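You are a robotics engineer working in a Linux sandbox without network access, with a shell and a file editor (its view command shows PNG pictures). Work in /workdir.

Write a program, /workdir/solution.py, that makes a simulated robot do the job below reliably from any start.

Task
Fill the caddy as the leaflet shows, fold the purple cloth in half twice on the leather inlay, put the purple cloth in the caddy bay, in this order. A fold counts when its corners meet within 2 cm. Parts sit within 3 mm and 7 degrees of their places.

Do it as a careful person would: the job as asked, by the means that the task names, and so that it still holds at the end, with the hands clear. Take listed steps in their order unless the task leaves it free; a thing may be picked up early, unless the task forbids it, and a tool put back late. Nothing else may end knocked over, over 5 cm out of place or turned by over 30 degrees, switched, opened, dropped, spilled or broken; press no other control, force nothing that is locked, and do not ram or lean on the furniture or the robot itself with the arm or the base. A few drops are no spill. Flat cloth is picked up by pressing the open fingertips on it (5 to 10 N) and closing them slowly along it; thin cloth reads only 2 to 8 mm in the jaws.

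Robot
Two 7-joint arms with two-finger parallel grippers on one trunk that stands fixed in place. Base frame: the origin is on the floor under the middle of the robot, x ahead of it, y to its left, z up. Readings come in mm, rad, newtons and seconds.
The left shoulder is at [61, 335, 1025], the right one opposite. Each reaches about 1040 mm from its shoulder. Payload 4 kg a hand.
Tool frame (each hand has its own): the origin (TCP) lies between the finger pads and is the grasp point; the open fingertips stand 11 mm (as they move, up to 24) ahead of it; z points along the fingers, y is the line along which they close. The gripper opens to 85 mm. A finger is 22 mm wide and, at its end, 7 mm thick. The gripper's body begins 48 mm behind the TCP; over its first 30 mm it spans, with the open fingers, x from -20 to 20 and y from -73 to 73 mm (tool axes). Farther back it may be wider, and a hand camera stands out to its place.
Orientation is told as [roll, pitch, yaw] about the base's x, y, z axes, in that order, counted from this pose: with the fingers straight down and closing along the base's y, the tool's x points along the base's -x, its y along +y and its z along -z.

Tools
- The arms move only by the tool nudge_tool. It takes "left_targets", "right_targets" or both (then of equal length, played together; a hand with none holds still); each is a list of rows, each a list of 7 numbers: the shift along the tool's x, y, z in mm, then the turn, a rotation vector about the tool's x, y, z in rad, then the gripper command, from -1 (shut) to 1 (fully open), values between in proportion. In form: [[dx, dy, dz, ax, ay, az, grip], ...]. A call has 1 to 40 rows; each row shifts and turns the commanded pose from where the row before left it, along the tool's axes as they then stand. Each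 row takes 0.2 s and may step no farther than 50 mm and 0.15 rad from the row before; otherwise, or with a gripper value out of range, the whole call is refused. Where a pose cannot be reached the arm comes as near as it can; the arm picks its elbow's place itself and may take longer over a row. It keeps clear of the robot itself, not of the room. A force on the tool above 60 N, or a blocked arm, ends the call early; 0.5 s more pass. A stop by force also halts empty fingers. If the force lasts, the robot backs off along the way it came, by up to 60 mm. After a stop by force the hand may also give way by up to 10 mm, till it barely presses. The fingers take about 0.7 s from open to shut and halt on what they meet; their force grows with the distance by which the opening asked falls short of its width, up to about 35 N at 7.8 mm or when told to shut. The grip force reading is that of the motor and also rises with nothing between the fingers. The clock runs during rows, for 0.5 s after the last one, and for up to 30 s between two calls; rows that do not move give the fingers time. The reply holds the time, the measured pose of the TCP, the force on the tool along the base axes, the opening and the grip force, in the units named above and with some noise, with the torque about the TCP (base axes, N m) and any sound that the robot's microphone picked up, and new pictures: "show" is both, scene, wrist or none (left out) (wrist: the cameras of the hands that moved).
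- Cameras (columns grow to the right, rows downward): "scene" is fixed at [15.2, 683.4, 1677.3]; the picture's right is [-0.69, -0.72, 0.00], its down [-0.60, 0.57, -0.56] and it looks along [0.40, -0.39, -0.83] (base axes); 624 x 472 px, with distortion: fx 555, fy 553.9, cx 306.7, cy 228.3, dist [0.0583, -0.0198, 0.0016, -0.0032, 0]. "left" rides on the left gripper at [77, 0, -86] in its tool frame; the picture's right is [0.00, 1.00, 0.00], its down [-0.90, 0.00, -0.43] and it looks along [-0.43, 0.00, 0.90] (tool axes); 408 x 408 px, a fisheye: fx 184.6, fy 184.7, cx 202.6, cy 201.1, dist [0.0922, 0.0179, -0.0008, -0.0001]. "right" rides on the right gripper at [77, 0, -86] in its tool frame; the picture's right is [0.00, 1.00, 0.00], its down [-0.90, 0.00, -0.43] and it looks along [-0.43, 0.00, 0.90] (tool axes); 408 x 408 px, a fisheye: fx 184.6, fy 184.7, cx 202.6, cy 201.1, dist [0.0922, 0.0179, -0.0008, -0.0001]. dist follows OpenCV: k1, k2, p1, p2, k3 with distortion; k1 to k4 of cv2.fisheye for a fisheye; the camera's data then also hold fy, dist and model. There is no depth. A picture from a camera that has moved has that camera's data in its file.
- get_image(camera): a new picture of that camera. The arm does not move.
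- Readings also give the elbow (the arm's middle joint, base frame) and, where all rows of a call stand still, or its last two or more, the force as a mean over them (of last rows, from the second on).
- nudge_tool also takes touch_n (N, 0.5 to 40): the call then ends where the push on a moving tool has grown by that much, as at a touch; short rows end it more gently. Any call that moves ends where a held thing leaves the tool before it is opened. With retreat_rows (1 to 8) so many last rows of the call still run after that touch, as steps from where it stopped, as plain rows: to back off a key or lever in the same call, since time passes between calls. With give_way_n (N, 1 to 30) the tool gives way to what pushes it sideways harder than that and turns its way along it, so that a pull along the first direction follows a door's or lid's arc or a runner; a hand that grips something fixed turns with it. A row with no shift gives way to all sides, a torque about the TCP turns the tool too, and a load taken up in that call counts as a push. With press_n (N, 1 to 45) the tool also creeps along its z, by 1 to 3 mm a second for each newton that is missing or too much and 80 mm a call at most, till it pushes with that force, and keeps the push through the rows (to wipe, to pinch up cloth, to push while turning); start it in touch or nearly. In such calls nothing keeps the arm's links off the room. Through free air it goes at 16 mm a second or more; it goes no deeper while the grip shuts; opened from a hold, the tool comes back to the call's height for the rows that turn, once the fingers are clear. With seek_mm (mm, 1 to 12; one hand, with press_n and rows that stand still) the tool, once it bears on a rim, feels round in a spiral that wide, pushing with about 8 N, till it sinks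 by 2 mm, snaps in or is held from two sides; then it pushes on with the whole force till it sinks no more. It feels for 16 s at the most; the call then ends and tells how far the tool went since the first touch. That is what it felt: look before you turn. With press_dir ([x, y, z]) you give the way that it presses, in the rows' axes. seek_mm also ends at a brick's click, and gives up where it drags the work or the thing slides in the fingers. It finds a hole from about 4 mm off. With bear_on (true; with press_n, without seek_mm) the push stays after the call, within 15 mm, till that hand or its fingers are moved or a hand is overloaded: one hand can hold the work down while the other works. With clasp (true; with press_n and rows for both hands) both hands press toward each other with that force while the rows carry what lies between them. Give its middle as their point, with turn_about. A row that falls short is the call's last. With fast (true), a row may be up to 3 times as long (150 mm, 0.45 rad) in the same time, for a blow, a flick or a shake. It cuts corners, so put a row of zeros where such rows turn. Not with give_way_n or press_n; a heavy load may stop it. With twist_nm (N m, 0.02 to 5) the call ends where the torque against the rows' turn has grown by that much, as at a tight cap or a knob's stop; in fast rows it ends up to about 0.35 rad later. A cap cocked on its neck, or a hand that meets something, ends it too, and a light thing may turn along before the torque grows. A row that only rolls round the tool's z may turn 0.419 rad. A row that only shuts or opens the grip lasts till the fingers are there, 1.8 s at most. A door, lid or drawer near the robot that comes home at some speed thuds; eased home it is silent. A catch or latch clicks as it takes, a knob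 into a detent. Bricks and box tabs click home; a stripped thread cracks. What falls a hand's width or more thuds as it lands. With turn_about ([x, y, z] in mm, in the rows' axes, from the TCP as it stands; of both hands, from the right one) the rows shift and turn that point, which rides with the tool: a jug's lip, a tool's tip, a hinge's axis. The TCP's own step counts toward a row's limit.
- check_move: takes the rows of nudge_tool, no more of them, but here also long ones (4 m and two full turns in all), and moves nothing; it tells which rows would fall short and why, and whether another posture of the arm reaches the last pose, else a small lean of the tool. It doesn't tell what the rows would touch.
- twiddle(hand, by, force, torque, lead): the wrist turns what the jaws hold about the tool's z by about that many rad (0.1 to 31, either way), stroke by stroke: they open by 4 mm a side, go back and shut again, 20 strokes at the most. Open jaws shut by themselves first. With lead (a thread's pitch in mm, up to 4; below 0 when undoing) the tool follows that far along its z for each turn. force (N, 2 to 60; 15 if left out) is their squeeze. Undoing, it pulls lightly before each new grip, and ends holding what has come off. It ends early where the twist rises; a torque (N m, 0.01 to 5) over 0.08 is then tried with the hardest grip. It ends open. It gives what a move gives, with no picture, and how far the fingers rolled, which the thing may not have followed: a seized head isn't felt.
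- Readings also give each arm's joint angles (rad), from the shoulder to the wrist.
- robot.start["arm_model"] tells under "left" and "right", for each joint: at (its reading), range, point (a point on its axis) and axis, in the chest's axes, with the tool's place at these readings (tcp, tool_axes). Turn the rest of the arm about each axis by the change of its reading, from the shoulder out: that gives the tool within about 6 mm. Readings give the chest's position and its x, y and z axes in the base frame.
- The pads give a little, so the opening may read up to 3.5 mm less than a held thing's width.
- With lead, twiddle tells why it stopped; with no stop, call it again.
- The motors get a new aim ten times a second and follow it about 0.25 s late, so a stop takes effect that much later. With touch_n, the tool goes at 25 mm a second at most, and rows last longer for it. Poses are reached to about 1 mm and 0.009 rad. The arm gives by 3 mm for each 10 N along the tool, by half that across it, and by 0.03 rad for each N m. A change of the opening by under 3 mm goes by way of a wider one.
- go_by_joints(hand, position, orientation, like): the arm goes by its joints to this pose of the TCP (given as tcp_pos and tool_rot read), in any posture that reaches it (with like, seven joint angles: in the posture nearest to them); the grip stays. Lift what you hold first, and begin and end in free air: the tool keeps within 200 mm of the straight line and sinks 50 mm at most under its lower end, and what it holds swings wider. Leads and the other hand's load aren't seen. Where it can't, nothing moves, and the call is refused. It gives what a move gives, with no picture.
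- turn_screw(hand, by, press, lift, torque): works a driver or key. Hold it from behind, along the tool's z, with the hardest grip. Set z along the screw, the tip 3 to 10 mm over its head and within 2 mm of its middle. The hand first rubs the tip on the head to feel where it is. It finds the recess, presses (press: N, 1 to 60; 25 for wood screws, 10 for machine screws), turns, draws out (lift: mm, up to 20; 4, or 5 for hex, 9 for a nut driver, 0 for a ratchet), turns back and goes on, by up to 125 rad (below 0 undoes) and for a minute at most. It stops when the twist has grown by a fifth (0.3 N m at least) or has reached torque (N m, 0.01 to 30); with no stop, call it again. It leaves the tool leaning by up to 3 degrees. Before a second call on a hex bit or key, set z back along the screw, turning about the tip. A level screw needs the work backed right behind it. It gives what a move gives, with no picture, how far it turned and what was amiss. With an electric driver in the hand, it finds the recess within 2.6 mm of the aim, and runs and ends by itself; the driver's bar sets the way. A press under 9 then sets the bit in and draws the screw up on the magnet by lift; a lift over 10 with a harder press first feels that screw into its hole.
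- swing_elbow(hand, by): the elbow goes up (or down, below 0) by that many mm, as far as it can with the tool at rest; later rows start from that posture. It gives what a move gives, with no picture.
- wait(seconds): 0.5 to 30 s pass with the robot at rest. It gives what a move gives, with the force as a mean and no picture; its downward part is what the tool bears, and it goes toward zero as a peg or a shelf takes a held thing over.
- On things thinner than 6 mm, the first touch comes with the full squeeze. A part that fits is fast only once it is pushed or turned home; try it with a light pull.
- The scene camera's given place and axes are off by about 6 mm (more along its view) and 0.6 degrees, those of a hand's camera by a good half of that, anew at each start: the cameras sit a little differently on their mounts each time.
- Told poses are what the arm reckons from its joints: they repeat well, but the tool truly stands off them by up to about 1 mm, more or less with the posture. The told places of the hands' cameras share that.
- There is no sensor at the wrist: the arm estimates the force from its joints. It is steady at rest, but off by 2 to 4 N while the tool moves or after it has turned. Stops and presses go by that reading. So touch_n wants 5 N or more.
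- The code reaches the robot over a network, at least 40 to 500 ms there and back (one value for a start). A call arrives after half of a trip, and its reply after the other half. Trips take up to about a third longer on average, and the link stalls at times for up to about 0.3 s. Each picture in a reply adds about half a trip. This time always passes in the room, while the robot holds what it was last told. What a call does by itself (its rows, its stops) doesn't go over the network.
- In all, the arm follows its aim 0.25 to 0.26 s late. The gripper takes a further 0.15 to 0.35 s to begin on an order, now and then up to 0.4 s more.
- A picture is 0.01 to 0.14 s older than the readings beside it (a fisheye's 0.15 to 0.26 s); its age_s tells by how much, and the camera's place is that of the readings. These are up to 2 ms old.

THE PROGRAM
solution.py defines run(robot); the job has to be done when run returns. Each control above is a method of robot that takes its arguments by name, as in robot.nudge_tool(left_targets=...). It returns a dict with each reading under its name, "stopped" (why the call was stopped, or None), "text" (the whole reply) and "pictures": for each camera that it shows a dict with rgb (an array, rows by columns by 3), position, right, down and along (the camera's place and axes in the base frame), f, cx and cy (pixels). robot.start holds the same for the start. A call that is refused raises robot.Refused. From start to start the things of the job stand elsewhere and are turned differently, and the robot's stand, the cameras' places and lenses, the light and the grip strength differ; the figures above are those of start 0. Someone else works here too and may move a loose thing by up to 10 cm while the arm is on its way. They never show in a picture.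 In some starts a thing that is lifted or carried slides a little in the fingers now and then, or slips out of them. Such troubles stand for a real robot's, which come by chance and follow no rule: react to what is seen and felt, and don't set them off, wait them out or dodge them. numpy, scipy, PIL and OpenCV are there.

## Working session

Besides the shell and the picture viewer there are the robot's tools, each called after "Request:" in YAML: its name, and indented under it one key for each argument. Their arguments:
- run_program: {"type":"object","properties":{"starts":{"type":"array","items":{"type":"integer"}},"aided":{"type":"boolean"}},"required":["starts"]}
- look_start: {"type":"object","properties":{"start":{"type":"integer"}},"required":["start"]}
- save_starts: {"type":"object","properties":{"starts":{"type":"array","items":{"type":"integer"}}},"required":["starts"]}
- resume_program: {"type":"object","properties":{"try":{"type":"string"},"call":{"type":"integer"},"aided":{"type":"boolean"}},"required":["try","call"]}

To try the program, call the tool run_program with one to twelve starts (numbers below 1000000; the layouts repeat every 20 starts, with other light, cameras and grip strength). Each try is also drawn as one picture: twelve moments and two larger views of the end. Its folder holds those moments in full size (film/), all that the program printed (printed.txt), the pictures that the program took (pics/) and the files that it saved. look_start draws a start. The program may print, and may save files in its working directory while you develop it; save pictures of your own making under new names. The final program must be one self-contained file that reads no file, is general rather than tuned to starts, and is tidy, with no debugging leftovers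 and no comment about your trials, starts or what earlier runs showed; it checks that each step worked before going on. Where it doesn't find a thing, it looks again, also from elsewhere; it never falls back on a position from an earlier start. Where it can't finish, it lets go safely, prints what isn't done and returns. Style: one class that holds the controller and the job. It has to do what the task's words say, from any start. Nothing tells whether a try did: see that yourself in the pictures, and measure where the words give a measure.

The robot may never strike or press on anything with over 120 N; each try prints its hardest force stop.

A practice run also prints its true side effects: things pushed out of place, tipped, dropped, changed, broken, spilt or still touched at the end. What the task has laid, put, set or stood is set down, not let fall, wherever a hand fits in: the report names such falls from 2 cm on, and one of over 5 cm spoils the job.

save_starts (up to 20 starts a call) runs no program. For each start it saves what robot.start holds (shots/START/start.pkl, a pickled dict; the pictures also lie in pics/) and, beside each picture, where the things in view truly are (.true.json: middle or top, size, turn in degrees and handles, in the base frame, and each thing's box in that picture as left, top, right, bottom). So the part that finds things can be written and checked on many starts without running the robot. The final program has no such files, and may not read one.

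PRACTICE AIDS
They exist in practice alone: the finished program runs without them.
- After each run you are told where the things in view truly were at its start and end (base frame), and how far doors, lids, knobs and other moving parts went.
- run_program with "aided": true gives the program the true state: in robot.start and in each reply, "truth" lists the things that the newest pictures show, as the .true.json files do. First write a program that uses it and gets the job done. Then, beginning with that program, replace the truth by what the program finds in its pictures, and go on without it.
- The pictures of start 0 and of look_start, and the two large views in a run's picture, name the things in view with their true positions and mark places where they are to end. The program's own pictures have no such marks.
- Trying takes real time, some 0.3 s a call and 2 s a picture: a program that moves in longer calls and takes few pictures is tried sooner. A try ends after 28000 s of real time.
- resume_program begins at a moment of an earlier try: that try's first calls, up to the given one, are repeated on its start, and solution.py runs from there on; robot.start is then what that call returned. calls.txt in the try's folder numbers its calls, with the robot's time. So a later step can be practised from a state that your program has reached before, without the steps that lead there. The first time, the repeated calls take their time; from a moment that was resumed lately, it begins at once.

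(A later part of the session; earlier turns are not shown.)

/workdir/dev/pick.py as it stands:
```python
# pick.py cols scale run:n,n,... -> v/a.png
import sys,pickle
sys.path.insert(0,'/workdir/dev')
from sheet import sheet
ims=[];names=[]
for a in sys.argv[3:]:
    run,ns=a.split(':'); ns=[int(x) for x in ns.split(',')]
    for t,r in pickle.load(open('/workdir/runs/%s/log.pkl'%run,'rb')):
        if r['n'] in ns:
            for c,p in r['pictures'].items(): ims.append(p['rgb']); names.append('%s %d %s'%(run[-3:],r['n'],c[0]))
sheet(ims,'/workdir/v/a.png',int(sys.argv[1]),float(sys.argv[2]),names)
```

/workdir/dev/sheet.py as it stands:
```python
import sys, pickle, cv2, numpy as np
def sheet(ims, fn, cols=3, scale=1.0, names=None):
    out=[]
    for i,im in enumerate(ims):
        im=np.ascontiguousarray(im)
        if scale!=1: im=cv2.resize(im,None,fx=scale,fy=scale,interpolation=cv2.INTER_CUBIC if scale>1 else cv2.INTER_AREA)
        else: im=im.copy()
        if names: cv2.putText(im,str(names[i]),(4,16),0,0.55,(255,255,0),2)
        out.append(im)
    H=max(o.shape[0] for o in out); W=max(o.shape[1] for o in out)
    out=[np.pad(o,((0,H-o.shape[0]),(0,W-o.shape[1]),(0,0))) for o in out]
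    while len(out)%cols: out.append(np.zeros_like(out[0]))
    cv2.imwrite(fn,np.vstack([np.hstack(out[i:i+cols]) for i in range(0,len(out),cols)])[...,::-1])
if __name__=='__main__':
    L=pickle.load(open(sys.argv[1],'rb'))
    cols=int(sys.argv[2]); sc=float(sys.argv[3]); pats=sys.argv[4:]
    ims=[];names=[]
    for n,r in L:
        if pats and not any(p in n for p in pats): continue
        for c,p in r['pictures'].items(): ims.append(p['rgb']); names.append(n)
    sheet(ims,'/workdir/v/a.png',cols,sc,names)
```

Request:
run_program:
  starts: [306,326,346,366,386,406,301,321,341,312,332,352]
  aided: true

```text
start 306: the program ran to its end; ended at 156 s after 72 calls; force stops 0; side effects: none; picture: runs/084_start306/film.png
truly, at the start (base frame, mm): silver dip jar middle [429.0, 116.0, 765.0], turned -97.0 degrees; polish bottle middle [512.0, -31.0, 784.0], turned -177.0 degrees; rinse bottle middle [608.0, -1.0, 781.0], turned 150.0 degrees; rouge stick middle [414.0, 27.0, 773.0], turned -170.0 degrees; swab tube middle [375.0, -144.0, 772.0], turned -132.0 degrees; wax stick middle [362.0, -48.0, 774.0], turned 126.0 degrees; dusting brush middle [469.0, 27.0, 780.0], turned 104.0 degrees; purple cloth middle [472.0, 252.0, 740.0], its own corners [[353.0, 390.0, 741.0], [333.0, 142.0, 741.0], [584.0, 118.0, 741.0], [604.0, 367.0, 742.0]], 100% lying open; leather inlay top [470.0, 280.0, 740.0], turned -90.0 degrees; caddy bay top [408.0, 570.0, 745.0], turned -90.0 degrees; caddy middle [465.0, 570.0, 754.0], turned -90.0 degrees; grey goods tray middle [465.0, 5.0, 745.0], turned -90.0 degrees; silver care set leaflet middle [803.0, 250.0, 873.0], turned -89.0 degrees
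truly, at the end (base frame, mm): silver dip jar middle [590.0, 630.0, 770.0], turned -98.0 degrees; polish bottle middle [512.0, -31.0, 784.0], turned -177.0 degrees; rinse bottle middle [608.0, -1.0, 781.0], turned 150.0 degrees; rouge stick middle [418.0, 31.0, 773.0], turned 171.0 degrees; swab tube middle [375.0, -144.0, 772.0], turned -132.0 degrees; wax stick middle [362.0, -48.0, 774.0], turned 126.0 degrees; dusting brush middle [469.0, 27.0, 780.0], turned 103.0 degrees; purple cloth middle [460.0, 234.0, 741.0], its own corners [[398.0, 363.0, 742.0], [399.0, 113.0, 741.0], [403.0, 112.0, 741.0], [407.0, 361.0, 741.0]], 53% lying open; leather inlay top [470.0, 280.0, 740.0], turned -90.0 degrees; caddy bay top [408.0, 570.0, 745.0], turned -90.0 degrees; grey goods tray middle [465.0, 5.0, 745.0], turned -90.0 degrees; silver care set leaflet middle [803.0, 250.0, 873.0], turned -89.0 degrees; caddy middle [465.0, 570.0, 754.0], turned -90.0 degrees
Traceback (most recent call last):
  File "solution.py", line 1381, in run
    try: main(j)
         ~~~~^^^
  File "solution.py", line 1474, in main
    j.fold_cloth(f); CaddyJob.has_cloth=old
    ~~~~~~~~~~~~^^^
  File "solution.py", line 1198, in fold_cloth
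    lay = self.plan_lay(fold, pick, grips)
  File "solution.py", line 1361, in g
    try: out=old(self,*a,**k)
             ~~~^^^^^^^^^^^^^
  File "solution.py", line 1107, in plan_lay
    raise Trouble('the arms cannot lay the cloth down together')
<run_path>.Trouble: the arms cannot lay the cloth down together

start 326: the program ran to its end; ended at 177 s after 71 calls; force stops 0; side effects: none; picture: runs/084_start326/film.png
truly, at the start (base frame, mm): silver dip jar middle [429.0, 116.0, 765.0], turned -97.0 degrees; polish bottle middle [512.0, -31.0, 784.0], turned -177.0 degrees; rinse bottle middle [608.0, -1.0, 781.0], turned 150.0 degrees; rouge stick middle [414.0, 27.0, 773.0], turned -171.0 degrees; swab tube middle [375.0, -144.0, 772.0], turned -132.0 degrees; wax stick middle [362.0, -49.0, 774.0], turned 126.0 degrees; dusting brush middle [469.0, 27.0, 780.0], turned 104.0 degrees; purple cloth middle [472.0, 251.0, 740.0], its own corners [[353.0, 390.0, 741.0], [333.0, 142.0, 741.0], [584.0, 118.0, 741.0], [604.0, 366.0, 742.0]], 100% lying open; leather inlay top [470.0, 280.0, 740.0], turned -90.0 degrees; caddy bay top [409.0, 570.0, 745.0], turned -90.0 degrees; caddy middle [465.0, 570.0, 754.0], turned -90.0 degrees; grey goods tray middle [465.0, 5.0, 745.0], turned -90.0 degrees
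truly, at the end (base frame, mm): silver dip jar middle [589.0, 630.0, 770.0], turned -98.0 degrees; polish bottle middle [512.0, -31.0, 784.0], turned -177.0 degrees; rinse bottle middle [608.0, -1.0, 781.0], turned 150.0 degrees; rouge stick middle [415.0, 29.0, 773.0], turned 180.0 degrees; swab tube middle [375.0, -144.0, 772.0], turned -132.0 degrees; wax stick middle [362.0, -49.0, 774.0], turned 126.0 degrees; dusting brush middle [508.0, 36.0, 753.0], turned 103.0 degrees; purple cloth middle [461.0, 235.0, 742.0], its own corners [[398.0, 363.0, 742.0], [402.0, 113.0, 741.0], [405.0, 112.0, 741.0], [407.0, 361.0, 741.0]], 53% lying open; leather inlay top [470.0, 280.0, 740.0], turned -90.0 degrees; caddy bay top [409.0, 570.0, 745.0], turned -90.0 degrees; grey goods tray middle [465.0, 5.0, 745.0], turned -90.0 degrees; silver care set leaflet middle [803.0, 250.0, 873.0], turned -89.0 degrees; caddy middle [465.0, 570.0, 754.0], turned -90.0 degrees
Traceback (most recent call last):
  File "solution.py", line 1381, in run
    try: main(j)
         ~~~~^^^
  File "solution.py", line 1474, in main
    j.fold_cloth(f); CaddyJob.has_cloth=old
    ~~~~~~~~~~~~^^^
  File "solution.py", line 1198, in fold_cloth
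    lay = self.plan_lay(fold, pick, grips)
  File "solution.py", line 1361, in g
    try: out=old(self,*a,**k)
             ~~~^^^^^^^^^^^^^
  File "solution.py", line 1107, in plan_lay
    raise Trouble('the arms cannot lay the cloth down together')
<run_path>.Trouble: the arms cannot lay the cloth down together

start 346: the program ran to its end; ended at 160 s after 71 calls; force stops 0; side effects: none; picture: runs/084_start346/film.png
truly, at the start (base frame, mm): silver dip jar middle [429.0, 116.0, 765.0], turned -97.0 degrees; polish bottle middle [512.0, -31.0, 784.0], turned -177.0 degrees; rinse bottle middle [608.0, -1.0, 781.0], turned 150.0 degrees; rouge stick middle [414.0, 27.0, 773.0], turned -170.0 degrees; swab tube middle [375.0, -144.0, 772.0], turned -132.0 degrees; wax stick middle [362.0, -48.0, 774.0], turned 126.0 degrees; dusting brush middle [469.0, 27.0, 780.0], turned 104.0 degrees; purple cloth middle [472.0, 252.0, 740.0], its own corners [[353.0, 390.0, 741.0], [333.0, 142.0, 741.0], [584.0, 118.0, 741.0], [604.0, 367.0, 742.0]], 100% lying open; leather inlay top [470.0, 280.0, 740.0], turned -90.0 degrees; caddy bay top [408.0, 570.0, 745.0], turned -90.0 degrees; caddy middle [465.0, 570.0, 754.0], turned -90.0 degrees; silver care set leaflet middle [803.0, 250.0, 873.0], turned -89.0 degrees
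truly, at the end (base frame, mm): silver dip jar middle [589.0, 631.0, 770.0], turned -98.0 degrees; polish bottle middle [512.0, -31.0, 784.0], turned -177.0 degrees; rinse bottle middle [608.0, -1.0, 781.0], turned 150.0 degrees; rouge stick middle [420.0, 31.0, 773.0], turned 173.0 degrees; swab tube middle [375.0, -144.0, 772.0], turned -132.0 degrees; wax stick middle [362.0, -48.0, 774.0], turned 126.0 degrees; dusting brush middle [505.0, 41.0, 753.0], turned 110.0 degrees; purple cloth middle [461.0, 234.0, 741.0], its own corners [[399.0, 363.0, 742.0], [400.0, 113.0, 741.0], [403.0, 112.0, 741.0], [408.0, 361.0, 741.0]], 53% lying open; leather inlay top [470.0, 280.0, 740.0], turned -90.0 degrees; caddy bay top [408.0, 570.0, 745.0], turned -90.0 degrees; grey goods tray middle [465.0, 5.0, 745.0], turned -90.0 degrees; silver care set leaflet middle [803.0, 250.0, 873.0], turned -89.0 degrees; caddy middle [465.0, 570.0, 754.0], turned -90.0 degrees
Traceback (most recent call last):
  File "solution.py", line 1381, in run
    try: main(j)
         ~~~~^^^
  File "solution.py", line 1474, in main
    j.fold_cloth(f); CaddyJob.has_cloth=old
    ~~~~~~~~~~~~^^^
  File "solution.py", line 1198, in fold_cloth
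    lay = self.plan_lay(fold, pick, grips)
  File "solution.py", line 1361, in g
    try: out=old(self,*a,**k)
             ~~~^^^^^^^^^^^^^
  File "solution.py", line 1107, in plan_lay
    raise Trouble('the arms cannot lay the cloth down together')
<run_path>.Trouble: the arms cannot lay the cloth down together

start 366: the program ran to its end; ended at 174 s after 74 calls; force stops 0; side effects: none; picture: runs/084_start366/film.png
truly, at the start (base frame, mm): silver dip jar middle [429.0, 116.0, 765.0], turned -97.0 degrees; polish bottle middle [512.0, -31.0, 784.0], turned -177.0 degrees; rinse bottle middle [608.0, -1.0, 781.0], turned 150.0 degrees; rouge stick middle [414.0, 27.0, 773.0], turned -170.0 degrees; swab tube middle [375.0, -144.0, 772.0], turned -132.0 degrees; wax stick middle [362.0, -48.0, 774.0], turned 126.0 degrees; dusting brush middle [469.0, 27.0, 780.0], turned 104.0 degrees; purple cloth middle [472.0, 252.0, 740.0], its own corners [[353.0, 390.0, 741.0], [333.0, 142.0, 741.0], [584.0, 118.0, 741.0], [604.0, 367.0, 742.0]], 100% lying open; leather inlay top [470.0, 280.0, 740.0], turned -90.0 degrees; caddy bay top [408.0, 570.0, 745.0], turned -90.0 degrees; caddy middle [465.0, 570.0, 754.0], turned -90.0 degrees
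truly, at the end (base frame, mm): silver dip jar middle [588.0, 630.0, 770.0], turned -97.0 degrees; polish bottle middle [512.0, -31.0, 784.0], turned -177.0 degrees; rinse bottle middle [608.0, -1.0, 781.0], turned 150.0 degrees; rouge stick middle [418.0, 31.0, 773.0], turned 172.0 degrees; swab tube middle [375.0, -144.0, 772.0], turned -132.0 degrees; wax stick middle [362.0, -48.0, 774.0], turned 126.0 degrees; dusting brush middle [506.0, 42.0, 753.0], turned 111.0 degrees; purple cloth middle [461.0, 235.0, 741.0], its own corners [[399.0, 364.0, 742.0], [400.0, 114.0, 741.0], [403.0, 112.0, 741.0], [407.0, 361.0, 741.0]], 53% lying open; leather inlay top [470.0, 280.0, 740.0], turned -90.0 degrees; caddy bay top [408.0, 570.0, 745.0], turned -90.0 degrees; grey goods tray middle [465.0, 5.0, 745.0], turned -90.0 degrees; silver care set leaflet middle [803.0, 250.0, 873.0], turned -89.0 degrees; caddy middle [465.0, 570.0, 754.0], turned -90.0 degrees
Traceback (most recent call last):
  File "solution.py", line 1381, in run
    try: main(j)
         ~~~~^^^
  File "solution.py", line 1474, in main
    j.fold_cloth(f); CaddyJob.has_cloth=old
    ~~~~~~~~~~~~^^^
  File "solution.py", line 1198, in fold_cloth
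    lay = self.plan_lay(fold, pick, grips)
  File "solution.py", line 1361, in g
    try: out=old(self,*a,**k)
             ~~~^^^^^^^^^^^^^
  File "solution.py", line 1107, in plan_lay
    raise Trouble('the arms cannot lay the cloth down together')
<run_path>.Trouble: the arms cannot lay the cloth down together

start 386: the program ran to its end; ended at 197 s after 74 calls; force stops 0; side effects: none; picture: runs/084_start386/film.png
truly, at the start (base frame, mm): silver dip jar middle [429.0, 116.0, 765.0], turned -97.0 degrees; polish bottle middle [512.0, -31.0, 784.0], turned -177.0 degrees; rinse bottle middle [608.0, -1.0, 781.0], turned 150.0 degrees; rouge stick middle [414.0, 27.0, 773.0], turned -170.0 degrees; swab tube middle [375.0, -144.0, 772.0], turned -132.0 degrees; wax stick middle [362.0, -48.0, 774.0], turned 126.0 degrees; dusting brush middle [469.0, 27.0, 780.0], turned 104.0 degrees; purple cloth middle [472.0, 252.0, 740.0], its own corners [[353.0, 390.0, 741.0], [333.0, 142.0, 741.0], [584.0, 118.0, 741.0], [604.0, 367.0, 742.0]], 100% lying open; leather inlay top [470.0, 280.0, 740.0], turned -90.0 degrees; caddy bay top [408.0, 570.0, 745.0], turned -90.0 degrees; caddy middle [465.0, 570.0, 754.0], turned -90.0 degrees
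truly, at the end (base frame, mm): silver dip jar middle [588.0, 631.0, 770.0], turned -98.0 degrees; polish bottle middle [512.0, -31.0, 784.0], turned -177.0 degrees; rinse bottle middle [608.0, -1.0, 781.0], turned 150.0 degrees; rouge stick middle [421.0, 32.0, 773.0], turned 169.0 degrees; swab tube middle [375.0, -144.0, 772.0], turned -132.0 degrees; wax stick middle [362.0, -48.0, 774.0], turned 126.0 degrees; dusting brush middle [507.0, 37.0, 753.0], turned 104.0 degrees; purple cloth middle [460.0, 242.0, 742.0], its own corners [[396.0, 362.0, 742.0], [418.0, 113.0, 741.0], [385.0, 128.0, 741.0], [411.0, 375.0, 741.0]], 56% lying open; leather inlay top [470.0, 280.0, 740.0], turned -90.0 degrees; caddy bay top [408.0, 570.0, 745.0], turned -90.0 degrees; grey goods tray middle [465.0, 5.0, 745.0], turned -90.0 degrees; silver care set leaflet middle [803.0, 250.0, 873.0], turned -89.0 degrees; caddy middle [465.0, 570.0, 754.0], turned -90.0 degrees
Traceback (most recent call last):
  File "solution.py", line 1381, in run
    try: main(j)
         ~~~~^^^
  File "solution.py", line 1474, in main
    j.fold_cloth(f); CaddyJob.has_cloth=old
    ~~~~~~~~~~~~^^^
  File "solution.py", line 1198, in fold_cloth
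    lay = self.plan_lay(fold, pick, grips)
  File "solution.py", line 1361, in g
    try: out=old(self,*a,**k)
             ~~~^^^^^^^^^^^^^
  File "solution.py", line 1107, in plan_lay
    raise Trouble('the arms cannot lay the cloth down together')
<run_path>.Trouble: the arms cannot lay the cloth down together

start 406: the program ran to its end; ended at 152 s after 72 calls; force stops 0; side effects: none; picture: runs/084_start406/film.png
truly, at the start (base frame, mm): silver dip jar middle [429.0, 116.0, 765.0], turned -97.0 degrees; polish bottle middle [512.0, -31.0, 784.0], turned -177.0 degrees; rinse bottle middle [608.0, -1.0, 781.0], turned 150.0 degrees; rouge stick middle [414.0, 27.0, 773.0], turned -170.0 degrees; swab tube middle [375.0, -144.0, 772.0], turned -132.0 degrees; wax stick middle [362.0, -48.0, 774.0], turned 126.0 degrees; dusting brush middle [469.0, 27.0, 780.0], turned 104.0 degrees; purple cloth middle [472.0, 252.0, 740.0], its own corners [[353.0, 390.0, 741.0], [333.0, 142.0, 741.0], [584.0, 118.0, 741.0], [604.0, 367.0, 742.0]], 100% lying open; leather inlay top [470.0, 280.0, 740.0], turned -90.0 degrees; caddy bay top [408.0, 570.0, 745.0], turned -90.0 degrees; caddy middle [465.0, 570.0, 754.0], turned -90.0 degrees; silver care set leaflet middle [803.0, 250.0, 873.0], turned -89.0 degrees
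truly, at the end (base frame, mm): silver dip jar middle [588.0, 631.0, 770.0], turned -98.0 degrees; polish bottle middle [512.0, -31.0, 784.0], turned -177.0 degrees; rinse bottle middle [608.0, -1.0, 781.0], turned 150.0 degrees; rouge stick middle [416.0, 28.0, 773.0], turned -173.0 degrees; swab tube middle [375.0, -144.0, 772.0], turned -132.0 degrees; wax stick middle [362.0, -48.0, 774.0], turned 126.0 degrees; dusting brush middle [506.0, 41.0, 753.0], turned 110.0 degrees; purple cloth middle [460.0, 238.0, 741.0], its own corners [[397.0, 366.0, 742.0], [400.0, 117.0, 741.0], [404.0, 114.0, 741.0], [406.0, 363.0, 741.0]], 53% lying open; leather inlay top [470.0, 280.0, 740.0], turned -90.0 degrees; caddy bay top [408.0, 570.0, 745.0], turned -90.0 degrees; grey goods tray middle [465.0, 5.0, 745.0], turned -90.0 degrees; silver care set leaflet middle [803.0, 250.0, 873.0], turned -89.0 degrees; caddy middle [465.0, 570.0, 754.0], turned -90.0 degrees
Traceback (most recent call last):
  File "solution.py", line 1381, in run
    try: main(j)
         ~~~~^^^
  File "solution.py", line 1474, in main
    j.fold_cloth(f); CaddyJob.has_cloth=old
    ~~~~~~~~~~~~^^^
  File "solution.py", line 1198, in fold_cloth
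    lay = self.plan_lay(fold, pick, grips)
  File "solution.py", line 1361, in g
    try: out=old(self,*a,**k)
             ~~~^^^^^^^^^^^^^
  File "solution.py", line 1107, in plan_lay
    raise Trouble('the arms cannot lay the cloth down together')
<run_path>.Trouble: the arms cannot lay the cloth down together

start 301: the program ran to its end; ended at 389 s after 154 calls; force stops 0; side effects: none; picture: runs/084_start301/film.png
truly, at the start (base frame, mm): silver dip jar middle [315.0, 94.0, 765.0], turned -146.0 degrees; polish bottle middle [469.0, 126.0, 781.0], turned 57.0 degrees; rinse bottle middle [457.0, -129.0, 777.0], turned 115.0 degrees; rouge stick middle [281.0, -82.0, 773.0], turned -134.0 degrees; swab tube middle [557.0, -22.0, 776.0], turned 141.0 degrees; wax stick middle [341.0, -49.0, 774.0], turned -45.0 degrees; dusting brush middle [375.0, -237.0, 776.0], turned 149.0 degrees; purple cloth middle [422.0, 228.0, 740.0], its own corners [[294.0, 359.0, 741.0], [289.0, 110.0, 740.0], [542.0, 103.0, 741.0], [546.0, 352.0, 742.0]], 100% lying open; leather inlay top [420.0, 230.0, 740.0], turned -90.0 degrees; caddy bay top [359.0, 520.0, 745.0], turned -90.0 degrees; caddy middle [415.0, 520.0, 754.0], turned -90.0 degrees; grey goods tray middle [415.0, -44.0, 745.0], turned -90.0 degrees; silver care set leaflet middle [764.0, 305.0, 873.0], turned -85.0 degrees
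truly, at the end (base frame, mm): silver dip jar middle [540.0, 579.0, 770.0], turned -151.0 degrees; polish bottle middle [542.0, 517.0, 785.0], turned 0.0 degrees; rinse bottle middle [457.0, -129.0, 777.0], turned 115.0 degrees; rouge stick middle [281.0, -82.0, 773.0], turned -134.0 degrees; swab tube middle [557.0, -22.0, 776.0], turned 141.0 degrees; wax stick middle [341.0, -49.0, 774.0], turned -45.0 degrees; dusting brush middle [375.0, -237.0, 776.0], turned 149.0 degrees; purple cloth middle [356.0, 519.0, 753.0], its own corners [[305.0, 581.0, 748.0], [338.0, 553.0, 745.0], [300.0, 576.0, 746.0], [296.0, 577.0, 746.0]], 24% lying open; leather inlay top [420.0, 230.0, 740.0], turned -90.0 degrees; caddy bay top [359.0, 520.0, 745.0], turned -90.0 degrees; caddy middle [415.0, 520.0, 754.0], turned -90.0 degrees

start 321: the program ran to its end; ended at 377 s after 147 calls; force stops 0; side effects: none; picture: runs/084_start321/film.png
truly, at the start (base frame, mm): silver dip jar middle [315.0, 94.0, 765.0], turned -146.0 degrees; polish bottle middle [469.0, 127.0, 781.0], turned 57.0 degrees; rinse bottle middle [457.0, -129.0, 777.0], turned 115.0 degrees; rouge stick middle [281.0, -82.0, 773.0], turned -134.0 degrees; swab tube middle [557.0, -22.0, 776.0], turned 141.0 degrees; wax stick middle [341.0, -49.0, 774.0], turned -45.0 degrees; dusting brush middle [376.0, -237.0, 776.0], turned 149.0 degrees; purple cloth middle [421.0, 229.0, 740.0], its own corners [[294.0, 359.0, 741.0], [289.0, 110.0, 740.0], [542.0, 103.0, 741.0], [546.0, 352.0, 742.0]], 100% lying open; leather inlay top [420.0, 230.0, 740.0], turned -90.0 degrees; caddy bay top [358.0, 520.0, 745.0], turned -90.0 degrees; grey goods tray middle [415.0, -44.0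, 745.0], turned -90.0 degrees; caddy middle [415.0, 520.0, 754.0], turned -90.0 degrees; silver care set leaflet middle [764.0, 306.0, 873.0], turned -85.0 degrees
truly, at the end (base frame, mm): silver dip jar middle [540.0, 580.0, 770.0], turned -150.0 degrees; polish bottle middle [540.0, 516.0, 785.0], turned -1.0 degrees; rinse bottle middle [457.0, -129.0, 777.0], turned 115.0 degrees; rouge stick middle [281.0, -82.0, 773.0], turned -134.0 degrees; swab tube middle [557.0, -22.0, 776.0], turned 141.0 degrees; wax stick middle [341.0, -49.0, 774.0], turned -45.0 degrees; dusting brush middle [376.0, -237.0, 776.0], turned 149.0 degrees; purple cloth middle [350.0, 520.0, 754.0], its own corners [[286.0, 575.0, 746.0], [311.0, 565.0, 746.0], [336.0, 580.0, 746.0], [326.0, 572.0, 746.0]], 24% lying open; leather inlay top [420.0, 230.0, 740.0], turned -90.0 degrees; caddy bay top [358.0, 520.0, 745.0], turned -90.0 degrees; caddy middle [415.0, 520.0, 754.0], turned -90.0 degrees

start 341: the program ran to its end; ended at 296 s after 132 calls; force stops 0; side effects: none; picture: runs/084_start341/film.png
truly, at the start (base frame, mm): silver dip jar middle [315.0, 94.0, 765.0], turned -146.0 degrees; polish bottle middle [469.0, 127.0, 781.0], turned 57.0 degrees; rinse bottle middle [457.0, -129.0, 777.0], turned 115.0 degrees; rouge stick middle [281.0, -82.0, 773.0], turned -134.0 degrees; swab tube middle [557.0, -22.0, 776.0], turned 141.0 degrees; wax stick middle [341.0, -49.0, 774.0], turned -45.0 degrees; dusting brush middle [376.0, -237.0, 776.0], turned 149.0 degrees; purple cloth middle [421.0, 229.0, 740.0], its own corners [[294.0, 359.0, 741.0], [289.0, 110.0, 740.0], [542.0, 103.0, 741.0], [546.0, 352.0, 742.0]], 100% lying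 open; leather inlay top [420.0, 230.0, 740.0], turned -90.0 degrees; caddy bay top [358.0, 520.0, 745.0], turned -90.0 degrees; caddy middle [415.0, 520.0, 754.0], turned -90.0 degrees; grey goods tray middle [415.0, -44.0, 745.0], turned -90.0 degrees; silver care set leaflet middle [764.0, 306.0, 873.0], turned -85.0 degrees
truly, at the end (base frame, mm): silver dip jar middle [539.0, 580.0, 770.0], turned -152.0 degrees; polish bottle middle [541.0, 517.0, 785.0], turned -1.0 degrees; rinse bottle middle [457.0, -129.0, 777.0], turned 115.0 degrees; rouge stick middle [281.0, -82.0, 773.0], turned -134.0 degrees; swab tube middle [557.0, -22.0, 776.0], turned 141.0 degrees; wax stick middle [341.0, -49.0, 774.0], turned -45.0 degrees; dusting brush middle [376.0, -237.0, 776.0], turned 149.0 degrees; purple cloth middle [361.0, 518.0, 750.0], its own corners [[301.0, 577.0, 748.0], [301.0, 565.0, 746.0], [299.0, 575.0, 747.0], [303.0, 577.0, 747.0]], 26% lying open; leather inlay top [420.0, 230.0, 740.0], turned -90.0 degrees; caddy bay top [358.0, 520.0, 745.0], turned -90.0 degrees; caddy middle [415.0, 520.0, 754.0], turned -90.0 degrees

start 312: the program ran to its end; ended at 322 s after 145 calls; force stops 0; side effects: none; picture: runs/084_start312/film.png
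truly, at the start (base frame, mm): silver dip jar middle [344.0, 18.0, 766.0], turned -78.0 degrees; polish bottle middle [434.0, -270.0, 780.0], turned -139.0 degrees; rinse bottle middle [335.0, -275.0, 777.0], turned 49.0 degrees; rouge stick middle [345.0, -133.0, 773.0], turned -102.0 degrees; swab tube middle [592.0, -123.0, 772.0], turned 78.0 degrees; wax stick middle [577.0, 52.0, 770.0], turned -25.0 degrees; dusting brush middle [447.0, -137.0, 780.0], turned 149.0 degrees; purple cloth middle [434.0, 97.0, 740.0], its own corners [[315.0, 236.0, 741.0], [295.0, -12.0, 741.0], [546.0, -36.0, 741.0], [566.0, 212.0, 742.0]], 100% lying open; leather inlay top [420.0, 130.0, 740.0], turned -90.0 degrees; caddy bay top [359.0, 420.0, 745.0], turned -90.0 degrees; grey goods tray middle [415.0, -145.0, 745.0], turned -90.0 degrees; silver care set leaflet middle [738.0, 167.0, 873.0], turned -96.0 degrees; caddy middle [415.0, 420.0, 754.0], turned -90.0 degrees
truly, at the end (base frame, mm): silver dip jar middle [539.0, 480.0, 770.0], turned -71.0 degrees; polish bottle middle [434.0, -270.0, 780.0], turned -139.0 degrees; rinse bottle middle [335.0, -275.0, 777.0], turned 49.0 degrees; rouge stick middle [345.0, -133.0, 773.0], turned -102.0 degrees; swab tube middle [592.0, -123.0, 772.0], turned 78.0 degrees; wax stick middle [480.0, 393.0, 775.0], turned -79.0 degrees; dusting brush middle [472.0, -126.0, 753.0], turned 115.0 degrees; purple cloth middle [373.0, 417.0, 752.0], its own corners [[307.0, 476.0, 748.0], [362.0, 457.0, 745.0], [356.0, 485.0, 746.0], [315.0, 472.0, 746.0]], 26% lying open; leather inlay top [420.0, 130.0, 740.0], turned -90.0 degrees; caddy bay top [359.0, 420.0, 745.0], turned -90.0 degrees; caddy middle [415.0, 420.0, 754.0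], turned -90.0 degrees

start 332: the program ran to its end; ended at 345 s after 146 calls; force stops 0; side effects: none; picture: runs/084_start332/film.png
truly, at the start (base frame, mm): silver dip jar middle [344.0, 19.0, 766.0], turned -78.0 degrees; polish bottle middle [434.0, -270.0, 780.0], turned -139.0 degrees; rinse bottle middle [335.0, -274.0, 777.0], turned 49.0 degrees; rouge stick middle [345.0, -133.0, 773.0], turned -102.0 degrees; swab tube middle [592.0, -123.0, 772.0], turned 78.0 degrees; wax stick middle [577.0, 53.0, 770.0], turned -25.0 degrees; dusting brush middle [447.0, -137.0, 780.0], turned 149.0 degrees; purple cloth middle [434.0, 98.0, 740.0], its own corners [[315.0, 236.0, 741.0], [295.0, -12.0, 741.0], [546.0, -36.0, 741.0], [566.0, 213.0, 742.0]], 100% lying open; leather inlay top [420.0, 130.0, 740.0], turned -90.0 degrees; caddy bay top [358.0, 420.0, 745.0], turned -90.0 degrees; caddy middle [415.0, 420.0, 754.0], turned -90.0 degrees; grey goods tray middle [415.0, -145.0, 745.0], turned -90.0 degrees; silver care set leaflet middle [738.0, 167.0, 873.0], turned -96.0 degrees
truly, at the end (base frame, mm): silver dip jar middle [540.0, 480.0, 770.0], turned -71.0 degrees; polish bottle middle [434.0, -270.0, 780.0], turned -139.0 degrees; rinse bottle middle [335.0, -274.0, 777.0], turned 49.0 degrees; rouge stick middle [345.0, -133.0, 773.0], turned -102.0 degrees; swab tube middle [592.0, -123.0, 772.0], turned 78.0 degrees; wax stick middle [482.0, 393.0, 775.0], turned -78.0 degrees; dusting brush middle [471.0, -125.0, 753.0], turned 117.0 degrees; purple cloth middle [369.0, 422.0, 756.0], its own corners [[306.0, 483.0, 747.0], [315.0, 470.0, 746.0], [333.0, 483.0, 746.0], [364.0, 484.0, 756.0]], 23%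 lying open; leather inlay top [420.0, 130.0, 740.0], turned -90.0 degrees; caddy bay top [358.0, 420.0, 745.0], turned -90.0 degrees; caddy middle [415.0, 420.0, 754.0], turned -90.0 degrees

start 352: the program ran to its end; ended at 328 s after 139 calls; force stops 0; side effects: none; picture: runs/084_start352/film.png
truly, at the start (base frame, mm): silver dip jar middle [344.0, 19.0, 766.0], turned -78.0 degrees; polish bottle middle [434.0, -270.0, 780.0], turned -139.0 degrees; rinse bottle middle [335.0, -274.0, 777.0], turned 49.0 degrees; rouge stick middle [345.0, -133.0, 773.0], turned -102.0 degrees; swab tube middle [592.0, -123.0, 772.0], turned 78.0 degrees; wax stick middle [577.0, 53.0, 770.0], turned -25.0 degrees; dusting brush middle [447.0, -137.0, 780.0], turned 149.0 degrees; purple cloth middle [434.0, 98.0, 740.0], its own corners [[315.0, 236.0, 741.0], [295.0, -12.0, 741.0], [546.0, -36.0, 741.0], [566.0, 213.0, 742.0]], 100% lying open; leather inlay top [420.0, 130.0, 740.0], turned -90.0 degrees; caddy bay top [358.0, 420.0, 745.0], turned -90.0 degrees; grey goods tray middle [415.0, -145.0, 745.0], turned -90.0 degrees; caddy middle [415.0, 420.0, 754.0], turned -90.0 degrees; silver care set leaflet middle [738.0, 167.0, 873.0], turned -96.0 degrees
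truly, at the end (base frame, mm): silver dip jar middle [539.0, 481.0, 770.0], turned -73.0 degrees; polish bottle middle [434.0, -270.0, 780.0], turned -139.0 degrees; rinse bottle middle [335.0, -274.0, 777.0], turned 49.0 degrees; rouge stick middle [345.0, -133.0, 773.0], turned -102.0 degrees; swab tube middle [592.0, -123.0, 772.0], turned 78.0 degrees; wax stick middle [481.0, 394.0, 775.0], turned -79.0 degrees; dusting brush middle [473.0, -125.0, 753.0], turned 114.0 degrees; purple cloth middle [343.0, 418.0, 753.0], its own corners [[299.0, 484.0, 749.0], [297.0, 478.0, 746.0], [293.0, 478.0, 746.0], [295.0, 482.0, 747.0]], 24% lying open; leather inlay top [420.0, 130.0, 740.0], turned -90.0 degrees; caddy bay top [358.0, 420.0, 745.0], turned -90.0 degrees; caddy middle [415.0, 420.0, 754.0], turned -90.0 degrees
```

```bash
cd /workdir; cat > dev/dg.sh <<'E'
#!/bin/bash
# digest of the cloth notes of a run number, in variant order
for R in $(for R in /workdir/runs/$1_*; do echo "$(grep -m1 VARIANT $R/notes.txt | awk '{print $2}') $R"; done | sort -n | awk '{print $NF}'); do echo "== ${R##*start} $(grep -m1 VARIANT $R/notes.txt | cut -c9-)"; grep -E "${2:-TROUBLE|STOP|SOUND|^cloth|^    [a-z]|pk |tip_r|Error|spy}" $R/notes.txt | grep -vE "held thing left|flat|across \[2[345]|^      " | sed -E 's/\(c3 c0 c1 c2\) //; s/ +/ /g; s/\[ /[/g; s/top-bottom //; s/ len .*//; s/along/al/; s/across/ac/' | cut -c1-130; done
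E
chmod +x dev/dg.sh; dev/dg.sh 083
```

```text
== /workdir/runs/083_* grep: /workdir/runs/083_*/notes.txt: No such file or directory
grep: /workdir/runs/083_*/notes.txt: No such file or directory
grep: /workdir/runs/083_*/notes.txt: No such file or directory
```

```bash
cd /workdir; dev/dg.sh 084 | grep -vE "TROUBLE in plan_lay|Error" | tail -72
```

```text
cloth 110 size [127 255] strip L [6 -8 -1] R [-7 -7 -1]
 pk pinched 121 w 4.4 2.0 al [-115 102 106 -106] ac [10 22 14 13] z [2 2 1 1]
 up45 123 w 2.4 2.0 al [-89 -91 82 85] ac [7 4 15 8] z [1 2 2 1]
 hang 125 w 2.4 2.0 al [-21 -24 6 1] ac [7 19 24 15] z [37 35 34 34]
 laid 127 w 2.4 1.6 al [-104 -109 -95 -104] ac [4 16 12 15] z [1 4 1 1]
cloth 136 size [128 136] SPREAD 16 al [-1 -6 8 -1] ac [-8 4 0 4] z [1 4 1 1]
 c0 144 w 6.8 al [-61 -66 -57 -67] ac [-45 -37 -38 -35] z [-2 0 -2 -1]
 c35 148 w 5.2 al [-64 -68 -58 -66] ac [-23 -28 -13 -22] z [-33 -16 -34 -26]
 cdown 150 w 5.2 al [-59 -65 -52 -63] ac [-45 -37 -4 -39] z [-10 -2 -11 -8]
cloth 154 size [121 128] SPREAD 48 al [-5 -9 19 -4] ac [-14 -5 28 -10] z [6 8 5 6]
== 321 7 60 13 10
cloth 86 size [129 257] strip L [8 -2 -1] R [5 -3 0]
 pk pinched 99 w 2.9 3.1 al [-95 90 95 -93] ac [-16 -23 -18 -9] z [2 1 1 1]
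 up45 101 w 2.9 3.1 al [-75 -77 74 79] ac [-8 -15 -23 -14] z [1 2 1 1]
 hang 103 w 2.9 3.1 al [-14 -22 -4 -14] ac [-11 -17 -23 -8] z [35 37 36 24]
 laid 105 w 2.9 3.1 al [-94 -92 -88 -104] ac [-11 -19 -23 -5] z [2 3 1 2]
cloth 114 size [132 135] SPREAD 23 al [1 2 6 -8] ac [4 -5 -9 10] z [2 3 1 2]
 c0 123 w 3.6 al [-66 -54 -59 -74] ac [-45 -45 -58 -44] z [-1 0 -2 -2]
 c35 127 w 3.6 al [-66 -70 -58 -76] ac [-17 -13 -29 -7] z [-42 -23 -44 -42]
 cdown 129 w 3.6 al [-64 -63 -57 -74] ac [-17 -38 -31 -9] z [-11 -9 -11 -11]
cloth 135 size [105 131] SPREAD 44 al [1 -3 8 -6] ac [9 -24 -6 20] z [6 6 6 6]
cloth 141 size [115 132] SPREAD 51 al [3 -4 8 -6] ac [11 -29 -4 22] z [6 6 6 5]
cloth 147 size [118 132] SPREAD 50 al [2 -4 8 -6] ac [11 -29 -4 22] z [6 6 6 6]
== 341 8 80 13 10
cloth 87 size [130 257] strip L [9 -3 -1] R [3 -3 0]
 pk pinched 100 w 2.8 3.6 al [-93 91 91 -88] ac [-11 -10 -7 -5] z [2 1 1 1]
 up45 102 w 2.8 3.6 al [-75 -78 73 73] ac [-6 -12 -7 -4] z [1 2 1 1]
 hang 104 w 2.8 3.2 al [-13 -18 -4 -5] ac [-6 -7 -5 -6] z [25 25 24 21]
 laid 106 w 2.8 3.2 al [-93 -94 -83 -94] ac [-4 -6 -9 -4] z [3 4 1 1]
cloth 115 size [130 134] SPREAD 13 al [-2 -3 8 -4] ac [3 -2 -3 2] z [3 4 1 1]
 c0 122 w 4.0 al [-65 -64 -51 -66] ac [-46 -44 -52 -49] z [1 6 -1 0]
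 c35 126 w 4.0 al [-64 -67 -51 -62] ac [-39 -37 -31 -37] z [-28 -17 -45 -41]
 cdown 128 w 4.0 al [-68 -70 -53 -64] ac [-43 -36 -47 -50] z [-9 -5 -10 -9]
cloth 132 size [128 129] SPREAD 12 al [-3 -3 8 -2] ac [2 0 -1 -2] z [7 8 6 7]
== 312 9 44 -4.5 0
cloth 89 size [129 253] strip L [7 -4 -1] R [5 -3 0]
 pk pinched 102 w 2.0 2.4 al [-116 104 107 -109] ac [14 3 8 18] z [2 2 1 1]
 up45 104 w 2.0 2.0 al [-85 -93 86 91] ac [5 -1 1 7] z [1 1 1 1]
 hang 106 w 2.0 2.0 al [-30 -38 12 7] ac [11 0 2 14] z [52 51 42 33]
 laid 108 w 2.0 2.0 al [-89 -90 -88 -104] ac [10 -3 -5 11] z [3 3 1 3]
cloth 117 size [131 135] SPREAD 23 al [4 2 5 -10] ac [6 -6 -9 8] z [3 4 1 1]
 tip_ridge 128 35 w 4.4
 c0 129 w 4.4 al [-56 -52 -63 -78] ac [-44 -54 -55 -37] z [-3 -2 -4 -3]
 c35 133 w 4.4 al [-59 -61 -53 -78] ac [-27 -32 -13 -13] z [-31 -33 -44 -33]
 cdown 135 w 4.4 al [-44 -42 -47 -69] ac [-49 -56 -13 -25] z [-10 -6 -11 -10]
cloth 139 size [116 126] SPREAD 58 al [0 -5 16 -11] ac [-20 -26 27 19] z [6 7 5 6]
cloth 145 size [123 127] SPREAD 58 al [1 -3 15 -13] ac [-20 -28 27 21] z [6 8 5 6]
== 332 10 60 13 10
 STOP 26 70.3 nudge_tool .1
 TROUBLE in grasp 26 the left hand did not get there: out of reach
cloth 100 size [125 256] strip L [54 -42 0] R [7 0 -1]
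 pk pinched 112 w 3.2 2.9 al [-92 92 92 -76] ac [-28 -15 -10 35] z [1 2 1 2]
 up45 114 w 2.9 2.9 al [-62 -79 77 76] ac [32 -28 -16 -11] z [1 1 2 1]
 hang 116 w 2.9 2.9 al [-14 -19 11 1] ac [25 -22 -15 -4] z [26 35 37 36]
 laid 118 w 2.9 2.9 al [-106 -94 -88 -94] ac [29 -28 -16 -4] z [1 1 1 2]
cloth 126 size [136 134] SPREAD 58 al [-9 1 7 1] ac [34 -24 -11 1] z [1 1 1 2]
 c0 136 w 6.5 al [-63 -60 -66 -66] ac [-12 -51 -44 -33] z [31 3 -2 2]
 c35 140 w 4.0 al [-63 -69 -62 -71] ac [-6 -39 -36 -20] z [21 -6 -27 -4]
 cdown 142 w 4.0 al [-63 -68 -59 -70] ac [-6 -40 -45 -21] z [23 -6 -11 -4]
cloth 146 size [122 130] SPREAD 59 al [-3 -3 10 -3] ac [35 -23 -15 4] z [16 7 6 6]
== 352 11 80 13 10
cloth 90 size [129 254] strip L [7 -2 -1] R [3 -2 0]
 pk pinched 103 w 9.5 3.2 al [-94 90 90 -91] ac [-11 -13 -10 -4] z [2 2 1 1]
 up45 105 w 9.2 3.2 al [-73 -74 66 67] ac [-6 -14 -24 -22] z [1 2 2 1]
 hang 107 w 2.8 3.2 al [-20 -25 -4 -18] ac [-7 -9 -11 -14] z [25 26 24 25]
 laid 109 w 2.8 3.2 al [-93 -94 -87 -88] ac [-2 -9 -5 -9] z [2 3 1 2]
cloth 117 size [129 127] SPREAD 9 al [-2 -3 3 2] ac [4 -3 2 -3] z [2 4 1 2]
 tip_ridge 127 35 w 3.5
 c0 128 w 3.5 al [-66 -69 -65 -64] ac [-49 -43 -48 -51] z [-5 -1 -6 -6]
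 c35 132 w 3.5 al [-67 -73 -64 -64] ac [-27 -31 -22 -26] z [-45 -16 -45 -45]
 cdown 134 w 3.5 al [-69 -72 -66 -66] ac [-47 -36 -43 -46] z [-10 -7 -11 -10]
cloth 139 size [119 129] SPREAD 9 al [-1 -4 2 3] ac [-1 3 1 -3] z [7 9 6 6]
```

```bash
cd /workdir; for s in 332 386 306 326 346 366 406 301; do echo "== $s"; grep -E "^cloth|pk |has_moved|STOP|TROUBLE in g" runs/084_start$s/notes.txt | head -7 | cut -c1-140 | grep -vE "SPREAD|across \[ *-?[0-9]{1,2} "; done; python dev/pick.py 4 1.0 084_start341:100,102,104,106,122,126,128 084_start301:148,150 084_start321:127,129
```

```text
== 332
   STOP 26 70.3 nudge_tool .1
   TROUBLE in grasp 26 the left hand did not get there: out of reach
cloth 75 size [257 254] flat [430.5 100.2]
  pk pinched 88 w 2.5 2.1 along [-101 -103  112   98] across [245  -4  -7 241] z [1 1 1 2]
cloth 100 size [125 256] strip top-bottom L [ 54 -42   0] R [ 7  0 -1] len 206 at [423. 176.]
== 386
cloth 44 size [258 256] flat [468.5 254.2]
  pk pinched 57 w 2.1 6.7 along [-112 -100  116  102] across [242  -8  -4 245] z [1 1 1 2]
cloth 69 size [143 259] strip top-bottom L [15 13 -1] R [-33  15   0] len 248 at [402. 244.]
== 306
cloth 44 size [258 255] flat [468.5 254.2]
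  pk pinched 55 w 2.1 2.1 along [-107 -106  112  105] across [243  -7  -8 241] z [1 1 1 2]
cloth 67 size [129 259] strip top-bottom L [ 9 -2 -1] R [ 4 -1  0] len 249 at [402. 237.]
== 326
cloth 41 size [257 254] flat [468.5 254. ]
  pk pinched 54 w 2.0 4.0 along [-112 -104  112  104] across [241  -8  -6 243] z [1 1 1 2]
cloth 66 size [129 258] strip top-bottom L [ 9 -2 -1] R [ 3 -1  0] len 249 at [403. 237.]
== 346
cloth 41 size [257 255] flat [468.5 254.2]
  pk pinched 54 w 2.1 3.6 along [-111 -105  112  105] across [242  -7  -6 243] z [1 1 1 2]
cloth 66 size [130 257] strip top-bottom L [ 9 -2 -1] R [ 3 -1  0] len 249 at [402. 237.]
== 366
cloth 44 size [258 255] flat [468.5 254.2]
  pk pinched 57 w 2.3 2.3 along [-109 -105  112  105] across [244  -6  -6 243] z [1 1 1 2]
cloth 69 size [129 258] strip top-bottom L [ 8 -3 -1] R [ 3 -2  0] len 249 at [402. 238.]
== 406
cloth 42 size [258 255] flat [468.5 254.2]
  pk pinched 55 w 1.9 1.9 along [-108 -107  111  105] across [243  -7  -7 242] z [1 1 1 2]
cloth 67 size [130 258] strip top-bottom L [ 9 -3 -1] R [ 4 -3  0] len 249 at [402. 240.]
== 301
cloth 63 size [256 253] flat [417.8 231. ]
  pk pinched 76 w 2.0 2.4 along [-98 -69 110 106] across [232 -16 -12 238] z [1 6 1 2]
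cloth 85 size [246 255] flat [415.  228.8]
  pk pinched 98 w 2.0 2.8 along [-107  -95  104  107] across [246  -5 -17 232] z [1 1 1 2]
cloth 110 size [127 255] strip top-bottom L [ 6 -8 -1] R [-7 -7 -1] len 249 at [408. 197.]
```

View /workdir/v/a.png

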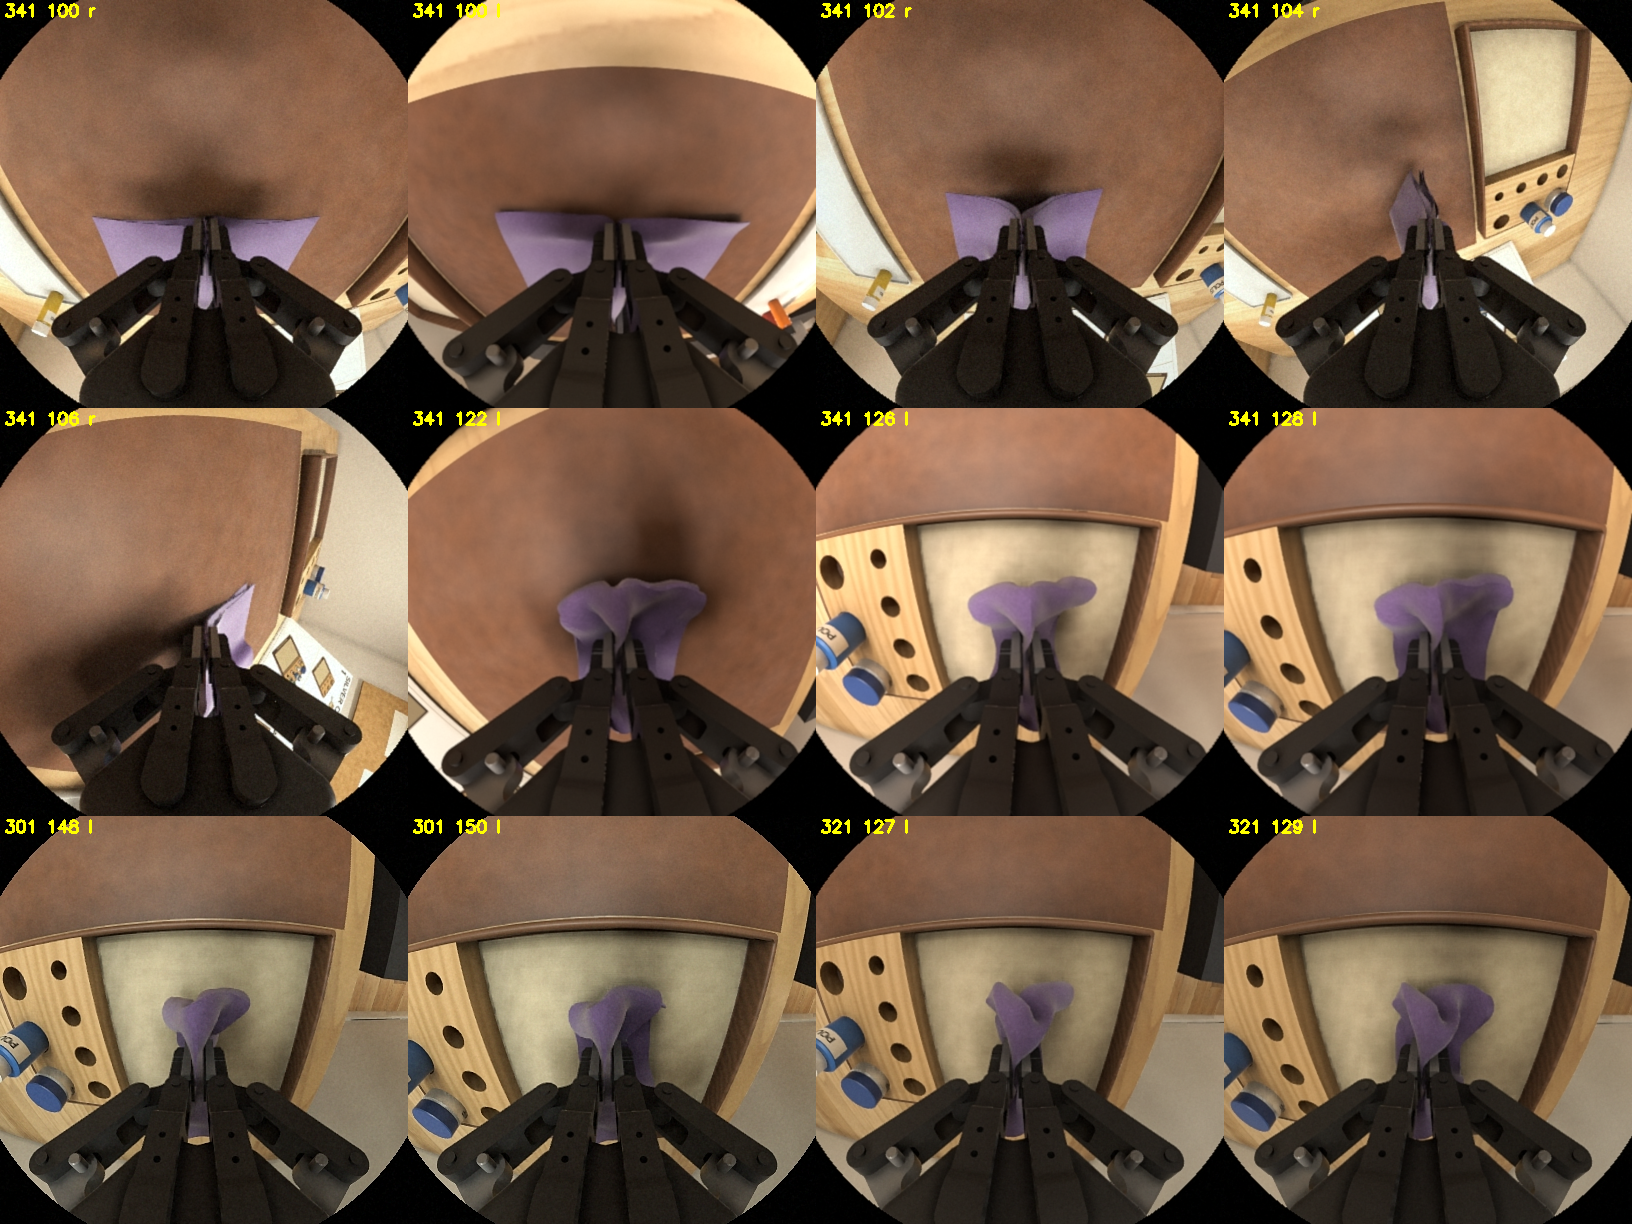

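Request:
save_starts:
  starts: [361,381,401,421,441,461,481,501,521]

```text
shots/361: start.pkl, pics/000_scene.true.json, pics/000_right.true.json, pics/000_left.true.json
shots/381: start.pkl, pics/000_scene.true.json, pics/000_right.true.json, pics/000_left.true.json
shots/401: start.pkl, pics/000_scene.true.json, pics/000_right.true.json, pics/000_left.true.json
shots/421: start.pkl, pics/000_scene.true.json, pics/000_right.true.json, pics/000_left.true.json
shots/441: start.pkl, pics/000_scene.true.json, pics/000_right.true.json, pics/000_left.true.json
shots/461: start.pkl, pics/000_scene.true.json, pics/000_right.true.json, pics/000_left.true.json
shots/481: start.pkl, pics/000_scene.true.json, pics/000_right.true.json, pics/000_left.true.json
shots/501: start.pkl, pics/000_scene.true.json, pics/000_right.true.json, pics/000_left.true.json
shots/521: start.pkl, pics/000_scene.true.json, pics/000_right.true.json, pics/000_left.true.json
```

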